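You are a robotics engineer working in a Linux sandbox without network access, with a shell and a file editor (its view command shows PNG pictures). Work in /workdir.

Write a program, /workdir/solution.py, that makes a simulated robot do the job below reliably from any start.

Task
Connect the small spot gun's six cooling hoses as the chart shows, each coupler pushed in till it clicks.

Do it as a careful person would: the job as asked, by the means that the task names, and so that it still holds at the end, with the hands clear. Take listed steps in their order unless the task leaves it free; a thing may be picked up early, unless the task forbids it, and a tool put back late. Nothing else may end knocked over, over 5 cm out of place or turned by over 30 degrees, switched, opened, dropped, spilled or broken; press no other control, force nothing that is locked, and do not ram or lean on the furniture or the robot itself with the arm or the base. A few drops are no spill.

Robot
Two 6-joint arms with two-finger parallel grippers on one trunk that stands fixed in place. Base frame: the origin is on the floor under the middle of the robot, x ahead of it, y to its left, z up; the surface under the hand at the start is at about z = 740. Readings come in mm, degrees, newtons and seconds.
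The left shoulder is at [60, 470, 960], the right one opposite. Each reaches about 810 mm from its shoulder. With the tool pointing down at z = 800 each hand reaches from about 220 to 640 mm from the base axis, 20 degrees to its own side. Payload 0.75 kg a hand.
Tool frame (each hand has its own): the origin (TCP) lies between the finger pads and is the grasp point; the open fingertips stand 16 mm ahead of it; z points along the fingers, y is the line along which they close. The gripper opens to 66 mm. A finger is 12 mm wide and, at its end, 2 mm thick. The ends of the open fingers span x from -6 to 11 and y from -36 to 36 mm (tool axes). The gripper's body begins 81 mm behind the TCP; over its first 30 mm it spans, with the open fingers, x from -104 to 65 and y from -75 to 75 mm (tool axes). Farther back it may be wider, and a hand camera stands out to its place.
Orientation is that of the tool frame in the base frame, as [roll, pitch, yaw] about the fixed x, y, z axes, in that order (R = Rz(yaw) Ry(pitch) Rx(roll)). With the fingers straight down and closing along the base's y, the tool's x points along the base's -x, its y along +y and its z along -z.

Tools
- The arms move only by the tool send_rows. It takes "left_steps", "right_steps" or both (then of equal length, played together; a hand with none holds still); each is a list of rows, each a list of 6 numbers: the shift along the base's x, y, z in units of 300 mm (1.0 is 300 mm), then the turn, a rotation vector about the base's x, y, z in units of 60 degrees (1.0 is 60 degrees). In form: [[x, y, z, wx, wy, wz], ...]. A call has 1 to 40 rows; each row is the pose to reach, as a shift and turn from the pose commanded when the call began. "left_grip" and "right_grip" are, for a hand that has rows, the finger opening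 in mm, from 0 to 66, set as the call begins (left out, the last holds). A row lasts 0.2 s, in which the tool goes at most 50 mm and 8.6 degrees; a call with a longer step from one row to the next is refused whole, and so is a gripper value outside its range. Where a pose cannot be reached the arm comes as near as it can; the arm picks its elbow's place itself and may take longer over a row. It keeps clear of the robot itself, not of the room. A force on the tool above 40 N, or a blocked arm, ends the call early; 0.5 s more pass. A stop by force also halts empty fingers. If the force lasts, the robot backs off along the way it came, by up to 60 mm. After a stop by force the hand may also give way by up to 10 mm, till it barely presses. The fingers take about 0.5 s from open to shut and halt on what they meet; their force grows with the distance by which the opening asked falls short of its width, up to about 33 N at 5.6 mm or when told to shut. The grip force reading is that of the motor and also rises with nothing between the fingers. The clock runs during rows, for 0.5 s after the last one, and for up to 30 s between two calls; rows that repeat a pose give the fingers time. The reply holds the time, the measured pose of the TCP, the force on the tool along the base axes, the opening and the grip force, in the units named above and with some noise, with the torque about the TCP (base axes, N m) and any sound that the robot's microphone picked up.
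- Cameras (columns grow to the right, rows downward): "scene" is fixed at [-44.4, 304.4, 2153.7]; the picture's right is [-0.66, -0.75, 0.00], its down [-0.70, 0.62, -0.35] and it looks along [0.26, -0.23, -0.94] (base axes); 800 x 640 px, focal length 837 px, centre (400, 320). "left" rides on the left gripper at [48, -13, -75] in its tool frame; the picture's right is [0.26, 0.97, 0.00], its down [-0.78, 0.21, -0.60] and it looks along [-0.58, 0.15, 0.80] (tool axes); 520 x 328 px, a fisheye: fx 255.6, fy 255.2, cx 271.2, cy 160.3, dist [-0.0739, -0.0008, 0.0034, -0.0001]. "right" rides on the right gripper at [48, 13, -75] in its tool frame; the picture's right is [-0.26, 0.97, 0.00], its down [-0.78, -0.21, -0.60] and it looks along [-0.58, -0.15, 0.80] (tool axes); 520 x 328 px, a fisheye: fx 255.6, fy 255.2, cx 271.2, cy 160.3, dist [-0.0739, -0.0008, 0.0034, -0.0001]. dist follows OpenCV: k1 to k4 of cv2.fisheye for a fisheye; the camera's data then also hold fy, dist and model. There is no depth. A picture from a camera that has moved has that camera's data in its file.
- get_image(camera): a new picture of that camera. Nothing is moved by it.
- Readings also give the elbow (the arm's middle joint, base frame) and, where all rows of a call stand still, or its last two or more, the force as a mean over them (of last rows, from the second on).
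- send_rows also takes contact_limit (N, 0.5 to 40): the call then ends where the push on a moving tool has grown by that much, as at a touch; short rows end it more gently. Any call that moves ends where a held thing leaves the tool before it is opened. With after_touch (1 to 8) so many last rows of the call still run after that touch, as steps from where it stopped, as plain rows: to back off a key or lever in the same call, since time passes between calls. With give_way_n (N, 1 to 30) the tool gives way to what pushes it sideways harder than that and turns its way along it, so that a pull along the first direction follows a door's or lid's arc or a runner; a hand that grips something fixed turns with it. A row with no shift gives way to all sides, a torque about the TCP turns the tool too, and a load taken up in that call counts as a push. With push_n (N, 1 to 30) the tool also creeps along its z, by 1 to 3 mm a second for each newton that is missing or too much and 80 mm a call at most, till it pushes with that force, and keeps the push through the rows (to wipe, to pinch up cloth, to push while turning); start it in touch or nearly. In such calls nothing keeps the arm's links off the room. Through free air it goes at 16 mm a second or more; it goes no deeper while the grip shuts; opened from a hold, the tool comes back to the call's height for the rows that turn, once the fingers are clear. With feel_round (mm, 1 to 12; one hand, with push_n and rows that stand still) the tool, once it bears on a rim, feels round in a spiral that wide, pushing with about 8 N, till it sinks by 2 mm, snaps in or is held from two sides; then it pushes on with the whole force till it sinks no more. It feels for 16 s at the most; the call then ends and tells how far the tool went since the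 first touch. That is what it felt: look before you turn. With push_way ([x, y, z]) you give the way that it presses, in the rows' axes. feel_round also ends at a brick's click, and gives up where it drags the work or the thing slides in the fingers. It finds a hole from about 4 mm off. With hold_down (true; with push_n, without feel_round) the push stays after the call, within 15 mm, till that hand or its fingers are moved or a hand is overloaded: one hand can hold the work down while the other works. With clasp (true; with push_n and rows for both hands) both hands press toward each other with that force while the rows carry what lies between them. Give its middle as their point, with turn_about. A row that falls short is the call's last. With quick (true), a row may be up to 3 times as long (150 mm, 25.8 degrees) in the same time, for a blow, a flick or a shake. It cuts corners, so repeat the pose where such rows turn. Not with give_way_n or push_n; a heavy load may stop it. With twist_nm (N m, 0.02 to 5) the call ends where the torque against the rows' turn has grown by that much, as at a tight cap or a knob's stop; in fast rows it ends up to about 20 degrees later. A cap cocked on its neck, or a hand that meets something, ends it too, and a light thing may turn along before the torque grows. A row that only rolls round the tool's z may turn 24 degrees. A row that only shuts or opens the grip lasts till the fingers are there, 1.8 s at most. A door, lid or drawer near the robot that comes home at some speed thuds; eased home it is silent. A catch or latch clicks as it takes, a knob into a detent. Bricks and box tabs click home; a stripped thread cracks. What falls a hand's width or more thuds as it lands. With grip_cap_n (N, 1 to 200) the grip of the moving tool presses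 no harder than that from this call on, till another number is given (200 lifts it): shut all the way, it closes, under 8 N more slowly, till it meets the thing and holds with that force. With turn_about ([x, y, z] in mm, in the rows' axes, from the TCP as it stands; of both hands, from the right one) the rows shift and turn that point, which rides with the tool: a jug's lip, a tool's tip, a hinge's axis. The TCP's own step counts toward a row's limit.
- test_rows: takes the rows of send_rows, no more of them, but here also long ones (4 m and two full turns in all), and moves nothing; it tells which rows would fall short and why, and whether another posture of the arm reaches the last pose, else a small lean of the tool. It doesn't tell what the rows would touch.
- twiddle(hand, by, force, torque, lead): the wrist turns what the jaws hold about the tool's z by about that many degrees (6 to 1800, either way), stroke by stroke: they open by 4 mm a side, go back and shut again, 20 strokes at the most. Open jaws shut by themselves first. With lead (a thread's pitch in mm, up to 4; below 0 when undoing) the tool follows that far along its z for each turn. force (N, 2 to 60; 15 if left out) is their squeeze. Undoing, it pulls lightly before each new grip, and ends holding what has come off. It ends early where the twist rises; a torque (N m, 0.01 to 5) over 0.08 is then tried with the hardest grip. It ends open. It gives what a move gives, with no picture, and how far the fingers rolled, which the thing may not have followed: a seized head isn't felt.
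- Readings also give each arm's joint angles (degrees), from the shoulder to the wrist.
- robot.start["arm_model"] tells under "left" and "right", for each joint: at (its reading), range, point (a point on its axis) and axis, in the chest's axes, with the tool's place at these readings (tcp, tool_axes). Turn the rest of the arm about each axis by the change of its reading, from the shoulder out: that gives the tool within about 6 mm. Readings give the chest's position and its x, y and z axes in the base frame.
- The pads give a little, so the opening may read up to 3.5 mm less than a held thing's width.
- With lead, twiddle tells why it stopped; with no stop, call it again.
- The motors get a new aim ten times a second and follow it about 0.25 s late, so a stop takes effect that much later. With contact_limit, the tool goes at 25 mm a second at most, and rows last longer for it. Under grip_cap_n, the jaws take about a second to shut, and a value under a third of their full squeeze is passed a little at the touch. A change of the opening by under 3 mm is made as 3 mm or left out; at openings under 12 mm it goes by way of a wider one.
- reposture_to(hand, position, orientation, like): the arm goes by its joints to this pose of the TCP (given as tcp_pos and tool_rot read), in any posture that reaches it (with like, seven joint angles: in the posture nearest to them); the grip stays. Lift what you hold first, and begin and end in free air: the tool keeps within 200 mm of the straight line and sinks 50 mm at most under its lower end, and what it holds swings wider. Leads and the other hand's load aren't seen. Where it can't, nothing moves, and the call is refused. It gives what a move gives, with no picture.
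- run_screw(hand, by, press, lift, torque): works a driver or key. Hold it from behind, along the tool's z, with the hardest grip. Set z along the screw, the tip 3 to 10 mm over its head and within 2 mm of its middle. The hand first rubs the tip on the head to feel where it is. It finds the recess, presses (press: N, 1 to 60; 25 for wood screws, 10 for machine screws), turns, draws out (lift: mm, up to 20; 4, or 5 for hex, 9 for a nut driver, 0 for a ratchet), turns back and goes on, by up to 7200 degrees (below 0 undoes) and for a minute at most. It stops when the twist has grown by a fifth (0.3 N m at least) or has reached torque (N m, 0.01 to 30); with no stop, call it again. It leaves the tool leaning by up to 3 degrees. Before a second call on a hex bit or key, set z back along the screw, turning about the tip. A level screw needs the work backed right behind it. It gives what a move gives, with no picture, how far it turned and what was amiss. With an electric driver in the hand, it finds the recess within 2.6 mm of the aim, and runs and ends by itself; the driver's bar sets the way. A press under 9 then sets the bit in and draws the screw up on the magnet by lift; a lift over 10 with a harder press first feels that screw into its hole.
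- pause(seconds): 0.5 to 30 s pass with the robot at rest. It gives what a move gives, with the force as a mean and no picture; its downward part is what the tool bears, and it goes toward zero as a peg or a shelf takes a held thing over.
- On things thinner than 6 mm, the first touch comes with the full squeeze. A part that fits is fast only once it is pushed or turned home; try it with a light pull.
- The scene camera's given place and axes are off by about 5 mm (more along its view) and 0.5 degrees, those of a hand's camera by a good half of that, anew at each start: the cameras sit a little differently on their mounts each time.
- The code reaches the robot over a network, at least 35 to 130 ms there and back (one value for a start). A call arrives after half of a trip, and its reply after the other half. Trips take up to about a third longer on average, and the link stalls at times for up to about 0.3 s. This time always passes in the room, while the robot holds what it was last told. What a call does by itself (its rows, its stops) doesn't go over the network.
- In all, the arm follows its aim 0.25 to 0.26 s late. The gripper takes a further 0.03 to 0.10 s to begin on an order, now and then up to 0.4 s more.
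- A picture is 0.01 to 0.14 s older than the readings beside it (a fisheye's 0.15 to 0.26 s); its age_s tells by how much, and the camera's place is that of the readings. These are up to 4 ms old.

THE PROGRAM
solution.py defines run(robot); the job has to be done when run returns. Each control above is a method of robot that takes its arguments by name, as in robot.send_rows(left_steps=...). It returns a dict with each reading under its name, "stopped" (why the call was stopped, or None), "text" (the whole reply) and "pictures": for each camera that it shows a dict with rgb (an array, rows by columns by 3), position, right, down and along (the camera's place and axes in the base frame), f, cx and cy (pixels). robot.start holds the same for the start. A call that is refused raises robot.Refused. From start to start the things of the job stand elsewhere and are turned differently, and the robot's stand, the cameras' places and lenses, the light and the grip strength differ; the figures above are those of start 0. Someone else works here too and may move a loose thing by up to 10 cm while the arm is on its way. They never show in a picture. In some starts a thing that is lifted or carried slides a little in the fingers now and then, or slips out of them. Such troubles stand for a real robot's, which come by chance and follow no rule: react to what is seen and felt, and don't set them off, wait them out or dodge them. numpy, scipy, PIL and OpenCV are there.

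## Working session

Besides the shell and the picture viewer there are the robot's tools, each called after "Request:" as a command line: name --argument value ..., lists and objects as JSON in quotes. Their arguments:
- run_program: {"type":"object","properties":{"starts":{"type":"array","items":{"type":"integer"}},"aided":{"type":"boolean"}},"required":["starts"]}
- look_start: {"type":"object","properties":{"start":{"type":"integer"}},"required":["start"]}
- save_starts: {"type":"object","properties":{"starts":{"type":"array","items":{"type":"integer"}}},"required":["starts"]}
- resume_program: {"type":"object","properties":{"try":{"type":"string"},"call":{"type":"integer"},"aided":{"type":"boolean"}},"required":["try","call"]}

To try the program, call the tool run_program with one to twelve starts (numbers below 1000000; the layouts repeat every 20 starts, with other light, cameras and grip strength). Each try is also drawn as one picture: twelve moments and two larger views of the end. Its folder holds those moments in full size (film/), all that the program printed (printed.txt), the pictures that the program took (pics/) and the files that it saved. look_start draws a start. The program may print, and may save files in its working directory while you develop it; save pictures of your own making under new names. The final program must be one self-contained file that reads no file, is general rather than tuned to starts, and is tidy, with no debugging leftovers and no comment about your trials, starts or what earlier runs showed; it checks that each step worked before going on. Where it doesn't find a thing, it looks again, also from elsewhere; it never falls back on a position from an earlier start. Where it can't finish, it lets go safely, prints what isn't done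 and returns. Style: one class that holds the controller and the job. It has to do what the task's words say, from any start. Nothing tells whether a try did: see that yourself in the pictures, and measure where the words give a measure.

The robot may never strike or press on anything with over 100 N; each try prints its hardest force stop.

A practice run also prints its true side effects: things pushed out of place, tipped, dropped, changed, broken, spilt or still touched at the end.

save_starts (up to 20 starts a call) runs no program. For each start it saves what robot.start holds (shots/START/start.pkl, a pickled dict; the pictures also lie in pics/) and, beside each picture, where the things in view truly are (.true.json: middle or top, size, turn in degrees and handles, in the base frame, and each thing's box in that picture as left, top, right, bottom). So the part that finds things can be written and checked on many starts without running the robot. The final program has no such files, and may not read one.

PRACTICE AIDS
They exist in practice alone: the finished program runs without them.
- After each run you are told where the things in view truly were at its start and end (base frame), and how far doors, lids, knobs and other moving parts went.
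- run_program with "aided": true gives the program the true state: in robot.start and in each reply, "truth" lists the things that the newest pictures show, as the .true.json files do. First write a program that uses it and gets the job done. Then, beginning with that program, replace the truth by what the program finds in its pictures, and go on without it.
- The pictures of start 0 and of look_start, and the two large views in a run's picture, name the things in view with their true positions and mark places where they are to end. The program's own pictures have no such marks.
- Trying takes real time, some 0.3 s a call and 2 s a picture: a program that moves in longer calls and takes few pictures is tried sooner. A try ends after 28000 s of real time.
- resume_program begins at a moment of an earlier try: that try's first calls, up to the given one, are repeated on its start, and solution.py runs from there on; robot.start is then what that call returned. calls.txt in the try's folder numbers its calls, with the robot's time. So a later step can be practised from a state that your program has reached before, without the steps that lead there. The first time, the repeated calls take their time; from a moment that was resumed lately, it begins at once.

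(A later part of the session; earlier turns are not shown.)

View /workdir/v/m.png

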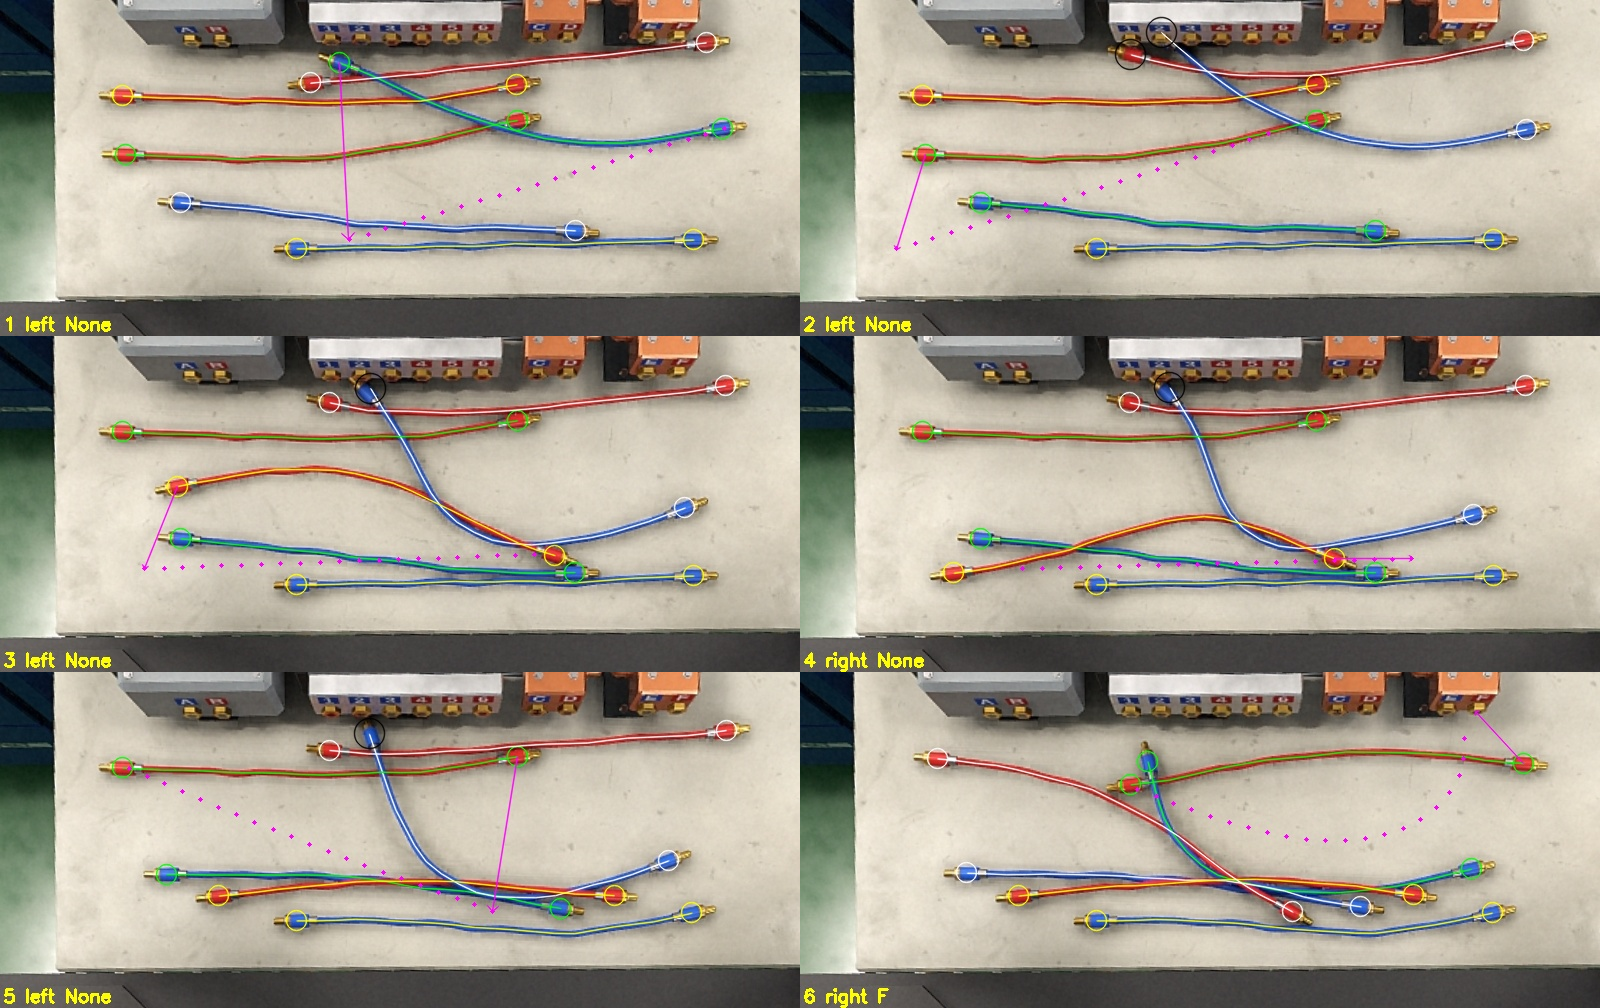

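```bash
cd /workdir && ls -la *.py | tail -40 && wc -l main.py solution.py && python3 lint.py && ls runs | tail -20
```

```text
-rw-r--r-- 1 agent agent  1382 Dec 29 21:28 t38.py
-rw-r--r-- 1 agent agent  1042 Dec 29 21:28 t39.py
-rw-r--r-- 1 agent agent   904 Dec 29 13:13 t4.py
-rw-r--r-- 1 agent agent   612 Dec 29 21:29 t40.py
-rw-r--r-- 1 agent agent  2744 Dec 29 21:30 t41.py
-rw-r--r-- 1 agent agent  1531 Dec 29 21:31 t42.py
-rw-r--r-- 1 agent agent   753 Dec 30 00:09 t43.py
-rw-r--r-- 1 agent agent   714 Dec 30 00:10 t44.py
-rw-r--r-- 1 agent agent   840 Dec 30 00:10 t45.py
-rw-r--r-- 1 agent agent   984 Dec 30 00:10 t46.py
-rw-r--r-- 1 agent agent   503 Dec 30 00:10 t47.py
-rw-r--r-- 1 agent agent   831 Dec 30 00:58 t48.py
-rw-r--r-- 1 agent agent  1319 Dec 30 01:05 t49.py
-rw-r--r-- 1 agent agent   704 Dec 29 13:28 t5.py
-rw-r--r-- 1 agent agent   915 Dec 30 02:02 t50.py
-rw-r--r-- 1 agent agent   979 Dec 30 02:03 t51.py
-rw-r--r-- 1 agent agent  1108 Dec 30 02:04 t52.py
-rw-r--r-- 1 agent agent   456 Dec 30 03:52 t53.py
-rw-r--r-- 1 agent agent   976 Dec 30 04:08 t54.py
-rw-r--r-- 1 agent agent  1221 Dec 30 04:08 t55.py
-rw-r--r-- 1 agent agent  1019 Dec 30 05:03 t56.py
-rw-r--r-- 1 agent agent  1538 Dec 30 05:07 t57.py
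-rw-r--r-- 1 agent agent   546 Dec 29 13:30 t6.py
-rw-r--r-- 1 agent agent   769 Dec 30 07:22 t60.py
-rw-r--r-- 1 agent agent   648 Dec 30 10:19 t61.py
-rw-r--r-- 1 agent agent  1137 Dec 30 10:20 t62.py
-rw-r--r-- 1 agent agent   979 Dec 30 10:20 t63.py
-rw-r--r-- 1 agent agent  2408 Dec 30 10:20 t64.py
-rw-r--r-- 1 agent agent  1418 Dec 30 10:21 t65.py
-rw-r--r-- 1 agent agent  1102 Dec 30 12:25 t66.py
-rw-r--r-- 1 agent agent  1579 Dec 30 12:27 t67.py
-rw-r--r-- 1 agent agent   422 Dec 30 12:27 t68.py
-rw-r--r-- 1 agent agent  2364 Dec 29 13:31 t7.py
-rw-r--r-- 1 agent agent  1675 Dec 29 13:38 t8.py
-rw-r--r-- 1 agent agent   852 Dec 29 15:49 t9.py
-rw-r--r-- 1 agent agent  1128 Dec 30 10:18 tops.py
-rw-r--r-- 1 agent agent   377 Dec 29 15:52 tp.py
-rw-r--r-- 1 agent agent   882 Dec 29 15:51 tt.py
-rw-r--r-- 1 agent agent  9305 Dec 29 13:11 vis.py
-rw-r--r-- 1 agent agent   278 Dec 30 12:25 ways.py
  1628 main.py
  1604 solution.py
  3232 total
unused top ['run']
unused method __init__
go UNDEFINED {'stride', 'opening', 'gain'}
attr never read []
045_start148
045_start150
045_start151
045_start561
045_start578
046_start213
047_start200
047_start201
047_start202
047_start203
047_start204
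047_start205
047_start206
047_start207
047_start208
047_start209
047_start210
047_start211
048_start209
049_start209
```

```bash
cd /workdir && sed -n 1,420p main.py
```

```text
"""Connects the spot gun's six cooling hoses as its chart shows.

The scene camera finds the gun and traces the hoses. One coupler at a time is then picked up and
pushed into its socket, guided by the camera of the hand that holds it. Lengths are in mm, angles in
degrees, and poses are 4 x 4 matrices in the base frame.
"""
import itertools
from collections import namedtuple
from functools import partial, reduce
from operator import itemgetter

import cv2
import numpy as np
from numpy.linalg import inv, norm
from scipy.spatial import KDTree
from scipy.spatial.transform import Rotation as Rot

EX, EY, EZ = np.eye(3)
DOWN = np.diag([-1., 1, -1, 1])
HANDS = ('left', 'right')

# The chart: the two sockets of each hose, the left one first.
CHART = {'blue': ['A1', '2C', '3E'], 'red': ['B4', '5D', '6F']}
PAIRS = [pair for pairs in CHART.values() for pair in pairs]
COLOUR = {name: colour for colour, pairs in CHART.items() for name in ''.join(pairs)}
PARTNER = {a: b for pair in PAIRS for a, b in (pair, pair[::-1])}

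# The gun's frame lies in the mouth of socket 1, with x into the socket and z up.
SOCKET_Y = dict(zip('AB123456CDEF', (166, 130, 0, -36, -72, -108, -144, -180, -245, -281, -374, -410)))
BORE_RADIUS, LABEL = 4.9, np.array([7.5, 0, 25.2])
GUN_BOXES = [((7, 130), (45, 250), (-24, 80)), ((7, 130), (-430, 45), (-22, 42)), ((70, 130), (-430, 45), (42, 85)),
             ((0, 7), (-420, 176), (-10, 10)), ((20, 130), (-400, 200), (-62, -22))]
TABLE_EDGE_X, TABLE_EDGE_Y, ROOM_END_Y = -297, 359, -560

# In the base frame: the robot's deck and an arm's foot, which the grippers must keep out of, and the heights of things.
DECK_BOXES = [((0, 179), (-1000, 1000), (0, 841)), ((0, 172), (410, 530), (0, 885)), ((0, 150), (385, 555), (0, 920))]
WORK_AREA = ((180, 560), (-520, 520))
TABLE_Z, HOSE_Z, LYING_Z, SOCKET_Z = 740, 744.5, 748.5, 802
DRAG_Z, CARRY_Z, TRAVEL_Z = 774, 852, 930

# A coupler's frame lies in the middle of its body, with x toward its tip. Parts: from, to, radius, surface.
NOTHING, TINT, BRASS, STEEL = range(4)
COUPLER = [(-31, -25, 4.5, TINT), (-25, -15, 5.6, STEEL), (-15, 7, 8.5, TINT), (7, 14, 8.5, BRASS),
           (14, 15, 8.2, TINT), (15, 29, 4.0, BRASS)]
TIP, SEATED, STUB, HOSE_LENGTH, LOOP_DEPTH, TRACE_STEP = 29, -15, 27, 446, 215, 5
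LINKS, SPRINGINESS = 20, 500  # a hose as a chain from coupler to coupler; its stiffness over a coupler's friction

# In the tool's frame, with a finger's y counted from its pad: the finger's end as its camera sees it, and cross
# sections of fingers and gripper (z, least x, greatest x, greatest y).
FINGER_RIDGE, FINGER_TIP, FINGER_HEEL, FINGER_BACK = np.array(
    [[10.0, 9.1, 6.8], [8.3, .8, 19.4], [-1.7, .3, 18.1], [-8.7, 2.3, -.9]])
FINGER_SECTIONS = [(19.4, -2, 8.5, 2.5), (6.8, -6, 10, 9), (-6, -10, 11, 10), (-20, -13, 13, 14), (-34, -18, 15, 20),
                   (-48, -23, 20, 25), (-64, -28, 27, 28)]
BODY_SECTIONS = [(-68, 30, 65, 32), (-81, -40, 15, 75), (-81, -104, 65, 28), (-140, -45, 45, 45)]
LOOK_OPENING, GRASP_OPENING = 44, 26

# Ways to hold a thing: tilt back over the hose, lean to the side, and turn about the vertical.
PLUG_GRIPS = list(itertools.product((20, 28, 12), (0, -10, 10, -20, 20), [0]))
SHIFT_GRIPS = list(itertools.product((20, 0), (0, -12, 12, -24, 24, -35, 35), (0, 180)))

# Pushes on a coupler in newtons, each with the depth that its tip must have reached before.
PUSHES = [(1, -9), (4, -9), (8, 1), (13, 6), (30, 7), (13, 7), (38, 7), (13, 7), (46, 7), (13, 7), (56, 7)]
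PULLS = (13, 19, 26, 13, 33, 13, 40, 13, 48, 13, 56)

UPPER_ARM, FOREARM, HAND_LENGTH = 305.9, 300, 200
TOOL_IN_WRIST = np.column_stack([-EZ, EY, EX])
JOINT_RANGE = np.array([[-120, 10.5, 20, -120, 10, -168], [120, 175, 160, 120, 121, 168]])
DEAD_BAND = np.array([.14, 1.0, .33, .1, .22, .1])
STIFFNESS = np.array([220, 265, 227, 110, 110, 110])  # N m per radian

CHANNELS = {'red': (1, -2, .3), 'blue': (-.7, -.6, 1), 'brass': (.2, .8, -1), 'light': (.33, .33, .33)}

End = namedtuple('End', 'pose score socket')
Hose = namedtuple('Hose', 'colour shape ends doubt')
Trail = namedtuple('Trail', 'at yaw cost length parent sparse')
Edges = namedtuple('Edges', 'points along brighter channels')
Grasp = namedtuple('Grasp', 'hand colour thing on_hose held way_out seat')
Plan = namedtuple('Plan', 'cost grasp socket goal')  # goal: the coupler's roll at the socket, or where to lay down


# Geometry

def unit(v):
    return v / np.maximum(norm(v, axis=-1, keepdims=True), 1e-12)


def turn(vector):
    return Rot.from_rotvec(vector, degrees=True).as_matrix()


def rotvec(R):
    return Rot.from_matrix(R[..., :3, :3]).as_rotvec(degrees=True)


def pose(position=(0, 0, 0), rotation=np.eye(3)):
    T = np.tile(np.eye(4), np.shape(position)[:-1] + (1, 1))
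    T[..., :3, :3], T[..., :3, 3] = rotation, position
    return T


def rolled(angle):
    return pose(rotation=turn(angle * EX))


def raised(T, height):
    return pose(np.maximum(T[..., :3, 3], [-np.inf, -np.inf, height]), T[..., :3, :3])


def apply(T, points):
    return np.asarray(points, float) @ T[:3, :3].T + T[:3, 3]


def heading(yaw, pitch=0):
    yaw, pitch = np.broadcast_arrays(np.radians(yaw), np.radians(pitch))
    return np.stack([np.cos(yaw) * np.cos(pitch), np.sin(yaw) * np.cos(pitch), np.sin(pitch)], -1)


def axes_along(yaw, pitch=0):
    return np.stack([heading(yaw, pitch), heading(yaw + 90), heading(yaw, pitch + 90)], -1)


def level_pose(position, yaw):
    return pose(position, axes_along(yaw))


def bearing(v):
    return np.degrees(np.arctan2(v[..., 1], v[..., 0]))


def wrap(angle):
    return (angle + 180) % 360 - 180


def lattice(*axes):
    return np.stack(np.meshgrid(*axes, indexing='ij'), -1).reshape(-1, len(axes)).astype(float)


def span(reach, step):
    return np.arange(-round(reach / step), round(reach / step) + 1) * step


def excess(value, limit):
    return np.maximum(value - limit, 0)


def ranked(costs, count=20):
    """The indices of the least costs, the very least first."""
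    return np.unravel_index(np.argsort(costs, None)[:count], costs.shape)


def resample(line, links):
    along = np.r_[0, norm(np.diff(line, axis=0), axis=1).cumsum()]
    return np.column_stack([np.interp(np.linspace(0, along[-1], links + 1), along, column) for column in line.T])


def box_distance(points, boxes):
    """How far each point lies outside the nearest box."""
    columns = np.moveaxis(points, -1, 0).astype(np.float32, order='C')

    def outside(box):
        return reduce(np.maximum, (np.maximum(low - c, c - high) for c, (low, high) in zip(columns, box)))

    return reduce(np.minimum, map(outside, boxes))


# Arms

def joints_at(shoulder, T):
    """Waist, upper arm, elbow and the three wrist angles that put the tool at T."""
    wrist = T[..., :3, 3] - HAND_LENGTH * T[..., :3, 2] - shoulder
    reach = norm(wrist, axis=-1)
    slope = np.degrees(np.arcsin(wrist[..., 2] / reach))
    up, down = (np.degrees(np.arccos(np.clip((a * a + reach ** 2 - b * b) / (2 * a * reach), -1, 1)))
                for a, b in ((UPPER_ARM, FOREARM), (FOREARM, UPPER_ARM)))
    M = axes_along(bearing(wrist), slope - down).swapaxes(-1, -2) @ T[..., :3, :3] @ TOOL_IN_WRIST.T
    hand = np.degrees([np.arctan2(M[..., 1, 0], -M[..., 2, 0]), np.arccos(np.clip(M[..., 0, 0], -1, 1)),
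                       np.arctan2(M[..., 0, 1], M[..., 0, 2])])
    return np.stack([bearing(wrist), slope + up, up + down, *hand], -1)


def tool_at(shoulder, q):
    waist, upper, lower = q[..., 0], q[..., 1], q[..., 1] - q[..., 2]
    R = axes_along(waist, lower) @ Rot.from_euler('XYX', q[..., 3:], degrees=True).as_matrix() @ TOOL_IN_WRIST
    wrist = shoulder + UPPER_ARM * heading(waist, upper) + FOREARM * heading(waist, lower)
    return pose(wrist + HAND_LENGTH * R[..., 2], R)


def tool_yaw(shoulder, T):
    """The tool's yaw, counted through the range of the wrist."""
    waist = bearing(T[..., :3, 3] - HAND_LENGTH * T[..., :3, 2] - shoulder)
    return waist + wrap(bearing(T[..., :3, 1]) - 90 - waist)


def route(shoulder, poses, stride=28):
    """Closely spaced tool poses on the straight lines from the first pose through the others."""
    legs = []
    for A, B in zip(poses, poses[1:]):
        spin = (tool_yaw(shoulder, B) - tool_yaw(shoulder, A)) * EZ
        rest, shift = rotvec(turn(-spin) @ B[:3, :3] @ A[:3, :3].T), (B - A)[:3, 3]
        count = int(max(norm(shift) / stride, (norm(spin) + norm(rest)) / 5)) + 1
        k = np.arange(1, count + 1)[:, None] / count
        legs.append(pose(A[:3, 3] + k * shift, turn(k * spin) @ turn(k * rest) @ A[:3, :3]))
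    return np.concatenate(legs)


def strain(q):
    """Cost of an arm's posture: it grows near the joints' limits, and steeply beyond them."""
    beyond = np.maximum(JOINT_RANGE[0] - q, q - JOINT_RANGE[1])
    return .4 * excess(40, q[..., 2]) + .3 * excess(25, q[..., 4]) + 8 * excess(beyond, -1.5).sum(-1)


def holding(tilt, lean=0, flip=0, on_hose=False):
    """Pose of the tool in the frame of the thing that it holds, as deep as the table allows at that lean."""
    R, lean = turn(-tilt * EY) @ DOWN[:3, :3], np.radians(abs(lean))
    depth = (4 - 5 * np.sin(lean) if on_hose else 7.3 - 9 * np.sin(lean)) / np.cos(lean)
    return level_pose((0, 0, 0), flip) @ pose([-4.5, 0, -depth] - R @ (FINGER_TIP * [1, 0, 1]), R)


def taking(things, grips, on_hose=False):
    """Poses of the tool that take each lying thing with each grip."""
    return things[..., None, :, :] @ [rolled(grip[1]) @ holding(*grip, on_hose) for grip in grips]


def hovering(tool):
    return tool @ pose([12, 0, -50])


def gripper_points(tools, opening):
    """Points on the gripper at each pose, nine to a cross section."""
    sections = [(z, low, high, y + opening / 2) for z, low, high, y in FINGER_SECTIONS] + BODY_SECTIONS
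    points = np.vstack([lattice(np.linspace(low, high, 3), (-y, 0, y), [z]) for z, low, high, y in sections])
    return points @ tools[..., :3, :3].swapaxes(-1, -2) + tools[..., None, :3, 3]


def parking_pose(shoulder, eye):
    """Where a hand rests: out to its side, or in over the deck if that hides much less of the work from the eye."""
    side = np.sign(shoulder[1])
    poses = level_pose(shoulder + [[140, 70 * side, 90], [0, -157 * side, 90]], np.array([0, -90 * side])) @ DOWN
    rays = gripper_points(poses, 66) - eye
    hidden = (box_distance(eye + rays * (TABLE_Z - eye[2]) / rays[..., 2:], [WORK_AREA]) <= 0).mean(-1)
    return poses[int(hidden[0] > hidden[1] + .1)]


# Hoses

def hose_from(colour, ends, path, doubt):
    """A hose by its traced path; an end that isn't seen is put where the path leads."""
    if len(ends) < 2:
        yaw = bearing(path[-1] - path[-4])
        ends = [ends[0], End(level_pose(path[-1] * [1, 1, 0] + STUB * heading(yaw) + LYING_Z * EZ, yaw), 0, None)]
    return Hose(colour, resample(np.vstack([ends[0].pose[:3, 3], path, ends[1].pose[:3, 3]]), LINKS), ends, doubt)


def reverse(hose):
    return hose._replace(shape=hose.shape[::-1], ends=hose.ends[::-1])


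def seats(hose):
    """The names of the sockets that a hose sits in."""
    return {end.socket for end in hose.ends if end.socket}


def astray(hose, plugged):
    """Whether a hose sits in a socket that it can't stay in: its other end has gone, or must go, to a wrong one."""
    a, b = (end.socket for end in hose.ends)
    return bool(a) and b != PARTNER[a] and bool(b or PARTNER[a] in plugged)


def loop_depth(pair, points):
    """How deep points of the gun's frame lie within the loop that a hose makes between a pair of sockets."""
    left, right = (SOCKET_Y[name] for name in pair)
    aside = abs(2 * points[..., 1] - left - right) / (left - right + 20)
    return points[..., 0] + LOOP_DEPTH - 100 * aside ** 3


def crowd_of(hoses):
    """A search tree of points along the hoses and their couplers, and in the room below them."""
    coupler = np.vstack([lattice((-12, -4, 4, 10), (-4, 4), [4]), lattice((18, 25), [0], [0])])
    points = np.vstack([np.empty((0, 3))] + [resample(hose.shape, 5 * LINKS) for hose in hoses]
                       + [apply(end.pose, coupler) for hose in hoses for end in hose.ends])
    points = np.vstack([points - drop * EZ for drop in range(0, 70, 6)])
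    return KDTree(points[points[:, 2] > TABLE_Z - 2])


def dragged(hose, nodes, ways, released):
    """Where a hose comes to lie when each of these nodes is led along its way (x, y, turn).

    The hose is taken for a level elastic rod that rubs on the table with its couplers alone. Its state is the
    place of its first node and the angles of its links.
    """
    count, links, anchored = len(nodes), np.diff(hose.shape[:, :2], axis=0), bool(hose.ends[0].socket)
    lengths = .985 * norm(links, axis=1)
    rest = np.r_[hose.shape[0, :2], np.unwrap(np.radians(bearing(links)))]
    marks = np.column_stack([np.zeros(count), np.full(count, LINKS), nodes])
    levers = lengths * (marks[..., None] > np.arange(LINKS))
    one = np.eye(LINKS + 2)
    bends, gripped = np.diff(one[2:], axis=0), one[2 + np.minimum(nodes, LINKS - 1)]
    springs = SPRINGINESS * bends.T @ bends
    state = np.tile(rest, (count, 1))

    def directions(quarters=0):
        return heading(np.degrees(state[:, 2:]) + 90 * quarters)[..., :2]

    def places():
        return state[:, None, :2] + levers @ directions()

    stages = [(a + k * (b - a), True) for a, b in zip(ways, ways[1:]) for k in (.25, .5, .75, 1)]
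    for aim, held in stages + [(ways[-1], not released)] * 4:
        goal, slid = places(), np.full((count, 3), 10.)
        goal[:, 2] = aim[:, :2]
        turned = rest + gripped * np.radians(aim[:, 2:])
        clamps = 100 * SPRINGINESS * (held * gripped + anchored * one[2])
        drags = clamps + .01 * SPRINGINESS * one[2:].sum(0)
        for _ in range(4):
            grips = np.repeat([1, 1, 0] / np.maximum(slid, .1) + [10 * anchored, 0, 10 * held], 2, 1)
            J = np.concatenate([np.tile(np.eye(2), (count, 3, 1, 1)),
                                levers[:, :, None] * directions(1).swapaxes(1, 2)[:, None]], -1).reshape(count, 6, -1)
            pulls = J.swapaxes(1, 2) * grips[:, None]
            torques = clamps * (turned - state) - state @ springs
            load = pulls @ (goal - places()).reshape(count, 6, 1) + torques[..., None]
            state = state + np.linalg.solve(pulls @ J + springs + drags[:, None] * one, load)[..., 0]
            slid = norm(places() - goal, axis=-1)
    flat = np.concatenate([state[:, None, :2], lengths[:, None] * directions()], 1).cumsum(1)
    return np.dstack([flat, np.full((count, LINKS + 1), LYING_Z)])


def link_yaws(shapes):
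    return np.unwrap(bearing(np.diff(shapes, axis=-2)) % 360, period=360)


def winding(shapes, seat, name):
    """The yaw of a hose's last end, counted from where it has to point in that socket to leave a plain loop."""
    yaw = link_yaws(shapes)[..., -1]
    return yaw - 360 * (SOCKET_Y[name] < SOCKET_Y[seat]) if seat else wrap(yaw)


# Pictures

def pixels(pic, points):
    x, y, z = np.moveaxis((points - pic['position']) @ np.transpose([pic['right'], pic['down'], pic['along']]), -1, 0)
    if pic.get('model') == 'fisheye':
        r = np.maximum(np.hypot(x, y), 1e-9)
        t = np.arctan2(r, z)
        scale = t * np.polyval([*pic['dist'][::-1], 1], t * t) / r
    else:
        scale = 1 / np.maximum(z, 1e-6)
    return np.stack([pic['f'] * x * scale + pic['cx'], pic.get('fy', pic['f']) * y * scale + pic['cy']], -1)


def carried(pic, T):
    """The picture with its camera's place and axes moved by T."""
    axes = {axis: T[:3, :3] @ pic[axis] for axis in ('right', 'down', 'along')}
    return dict(pic, position=apply(T, pic['position']), maps=None, **axes)


def in_picture(pic, uv):
    return ((uv > 1) & (uv < np.array(pic['rgb'].shape[1::-1]) - 2)).all(-1)


def sample(image, uv):
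    flat = uv.reshape(-1, 2).astype(np.float32)
    padded = np.concatenate([flat, np.zeros((512 - len(flat) % 512, 2), np.float32)]).reshape(-1, 512, 2)
    values = cv2.remap(image, padded, None, cv2.INTER_LINEAR, borderMode=cv2.BORDER_REPLICATE)
    return values.reshape((-1,) + image.shape[2:])[:len(flat)].reshape(uv.shape[:-1] + image.shape[2:])


def area(pic, points):
    """A map of the pixels that lie within the outline of these points."""
    outline = cv2.convexHull(pixels(pic, points).round().astype(np.int32))
    return cv2.fillConvexPoly(np.zeros(pic['rgb'].shape[:2], np.float32), outline, 1)


def colour_maps(pic):
    """How red, blue, brassy and dark each pixel is (0 to 1), with the table taken as white."""
    if not pic.get('maps'):
        rgb = pic['rgb'].astype(np.float32)
        uv = pixels(pic, lattice(np.arange(200, 520, 5), np.arange(-500, 500, 5), [TABLE_Z]))
        table = sample(rgb, uv[in_picture(pic, uv)])
        white = np.median(table[table.min(1) >= .7 * np.percentile(table.min(1), 85)], 0)
        r, g, b = np.moveaxis(rgb / white, -1, 0)
        maps = dict(red=(r - g - abs(g - b)) / .65, blue=(b - np.maximum(r, g)) / .52,
                    brass=(np.minimum(r, g) - b - np.maximum(r - g - .25, 0)) / .35,
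                    dark=(.45 - np.maximum.reduce([r, g, b])) / .1, gun=0 * r)
        pic['maps'] = {name: np.clip(m, 0, 1) for name, m in maps.items()}
    return pic['maps']


def seen(pic, name, points):
    """A colour map's values where the picture shows these points."""
    uv = pixels(pic, points)
    return sample(colour_maps(pic)[name], uv) * in_picture(pic, uv)


# The scene camera's view

def find_gun(pic):
    """Pose of the gun by its row of sockets and labels, and how well these fit."""
    def scores(places):
        total = 0
        for name, offset in SOCKET_Y.items():
            at = np.column_stack([places[:, :2], np.full(len(places), SOCKET_Z)]) + offset * heading(places[:, 2] + 90)
            for shift, weight in (((0, -7, 0), 1), ((0, 7, 0), 1), ((3, 0, 10), 1), ((0, 0, -8), 1),
                                  ((0, -18, 0), -2), ((0, 18, 0), -2)):
                total = total + weight * seen(pic, 'brass', at + shift)
            total = total + sum(seen(pic, COLOUR[name], at + LABEL + side * EY) for side in (-8, 8))
        return total / (4 * len(SOCKET_Y))

    coarse = lattice(np.arange(400, 660, 4), np.arange(-100, 350, 4), span(9, 1.5))
    fine = coarse[scores(coarse).argmax()] + lattice(span(5, .5), span(4, .5), span(1.5, .25))
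    score = scores(fine)
    x, y, yaw = fine[score.argmax()]
    return level_pose([x, y, SOCKET_Z], yaw), score.max()


def socket_pose(gun, name):
    return gun @ pose(SOCKET_Y[name] * EY)


def blank_gun(pic, gun):
    """Clears the gun out of the colour maps, and adds maps of all that may hide a hose, such as the table's edges."""
```

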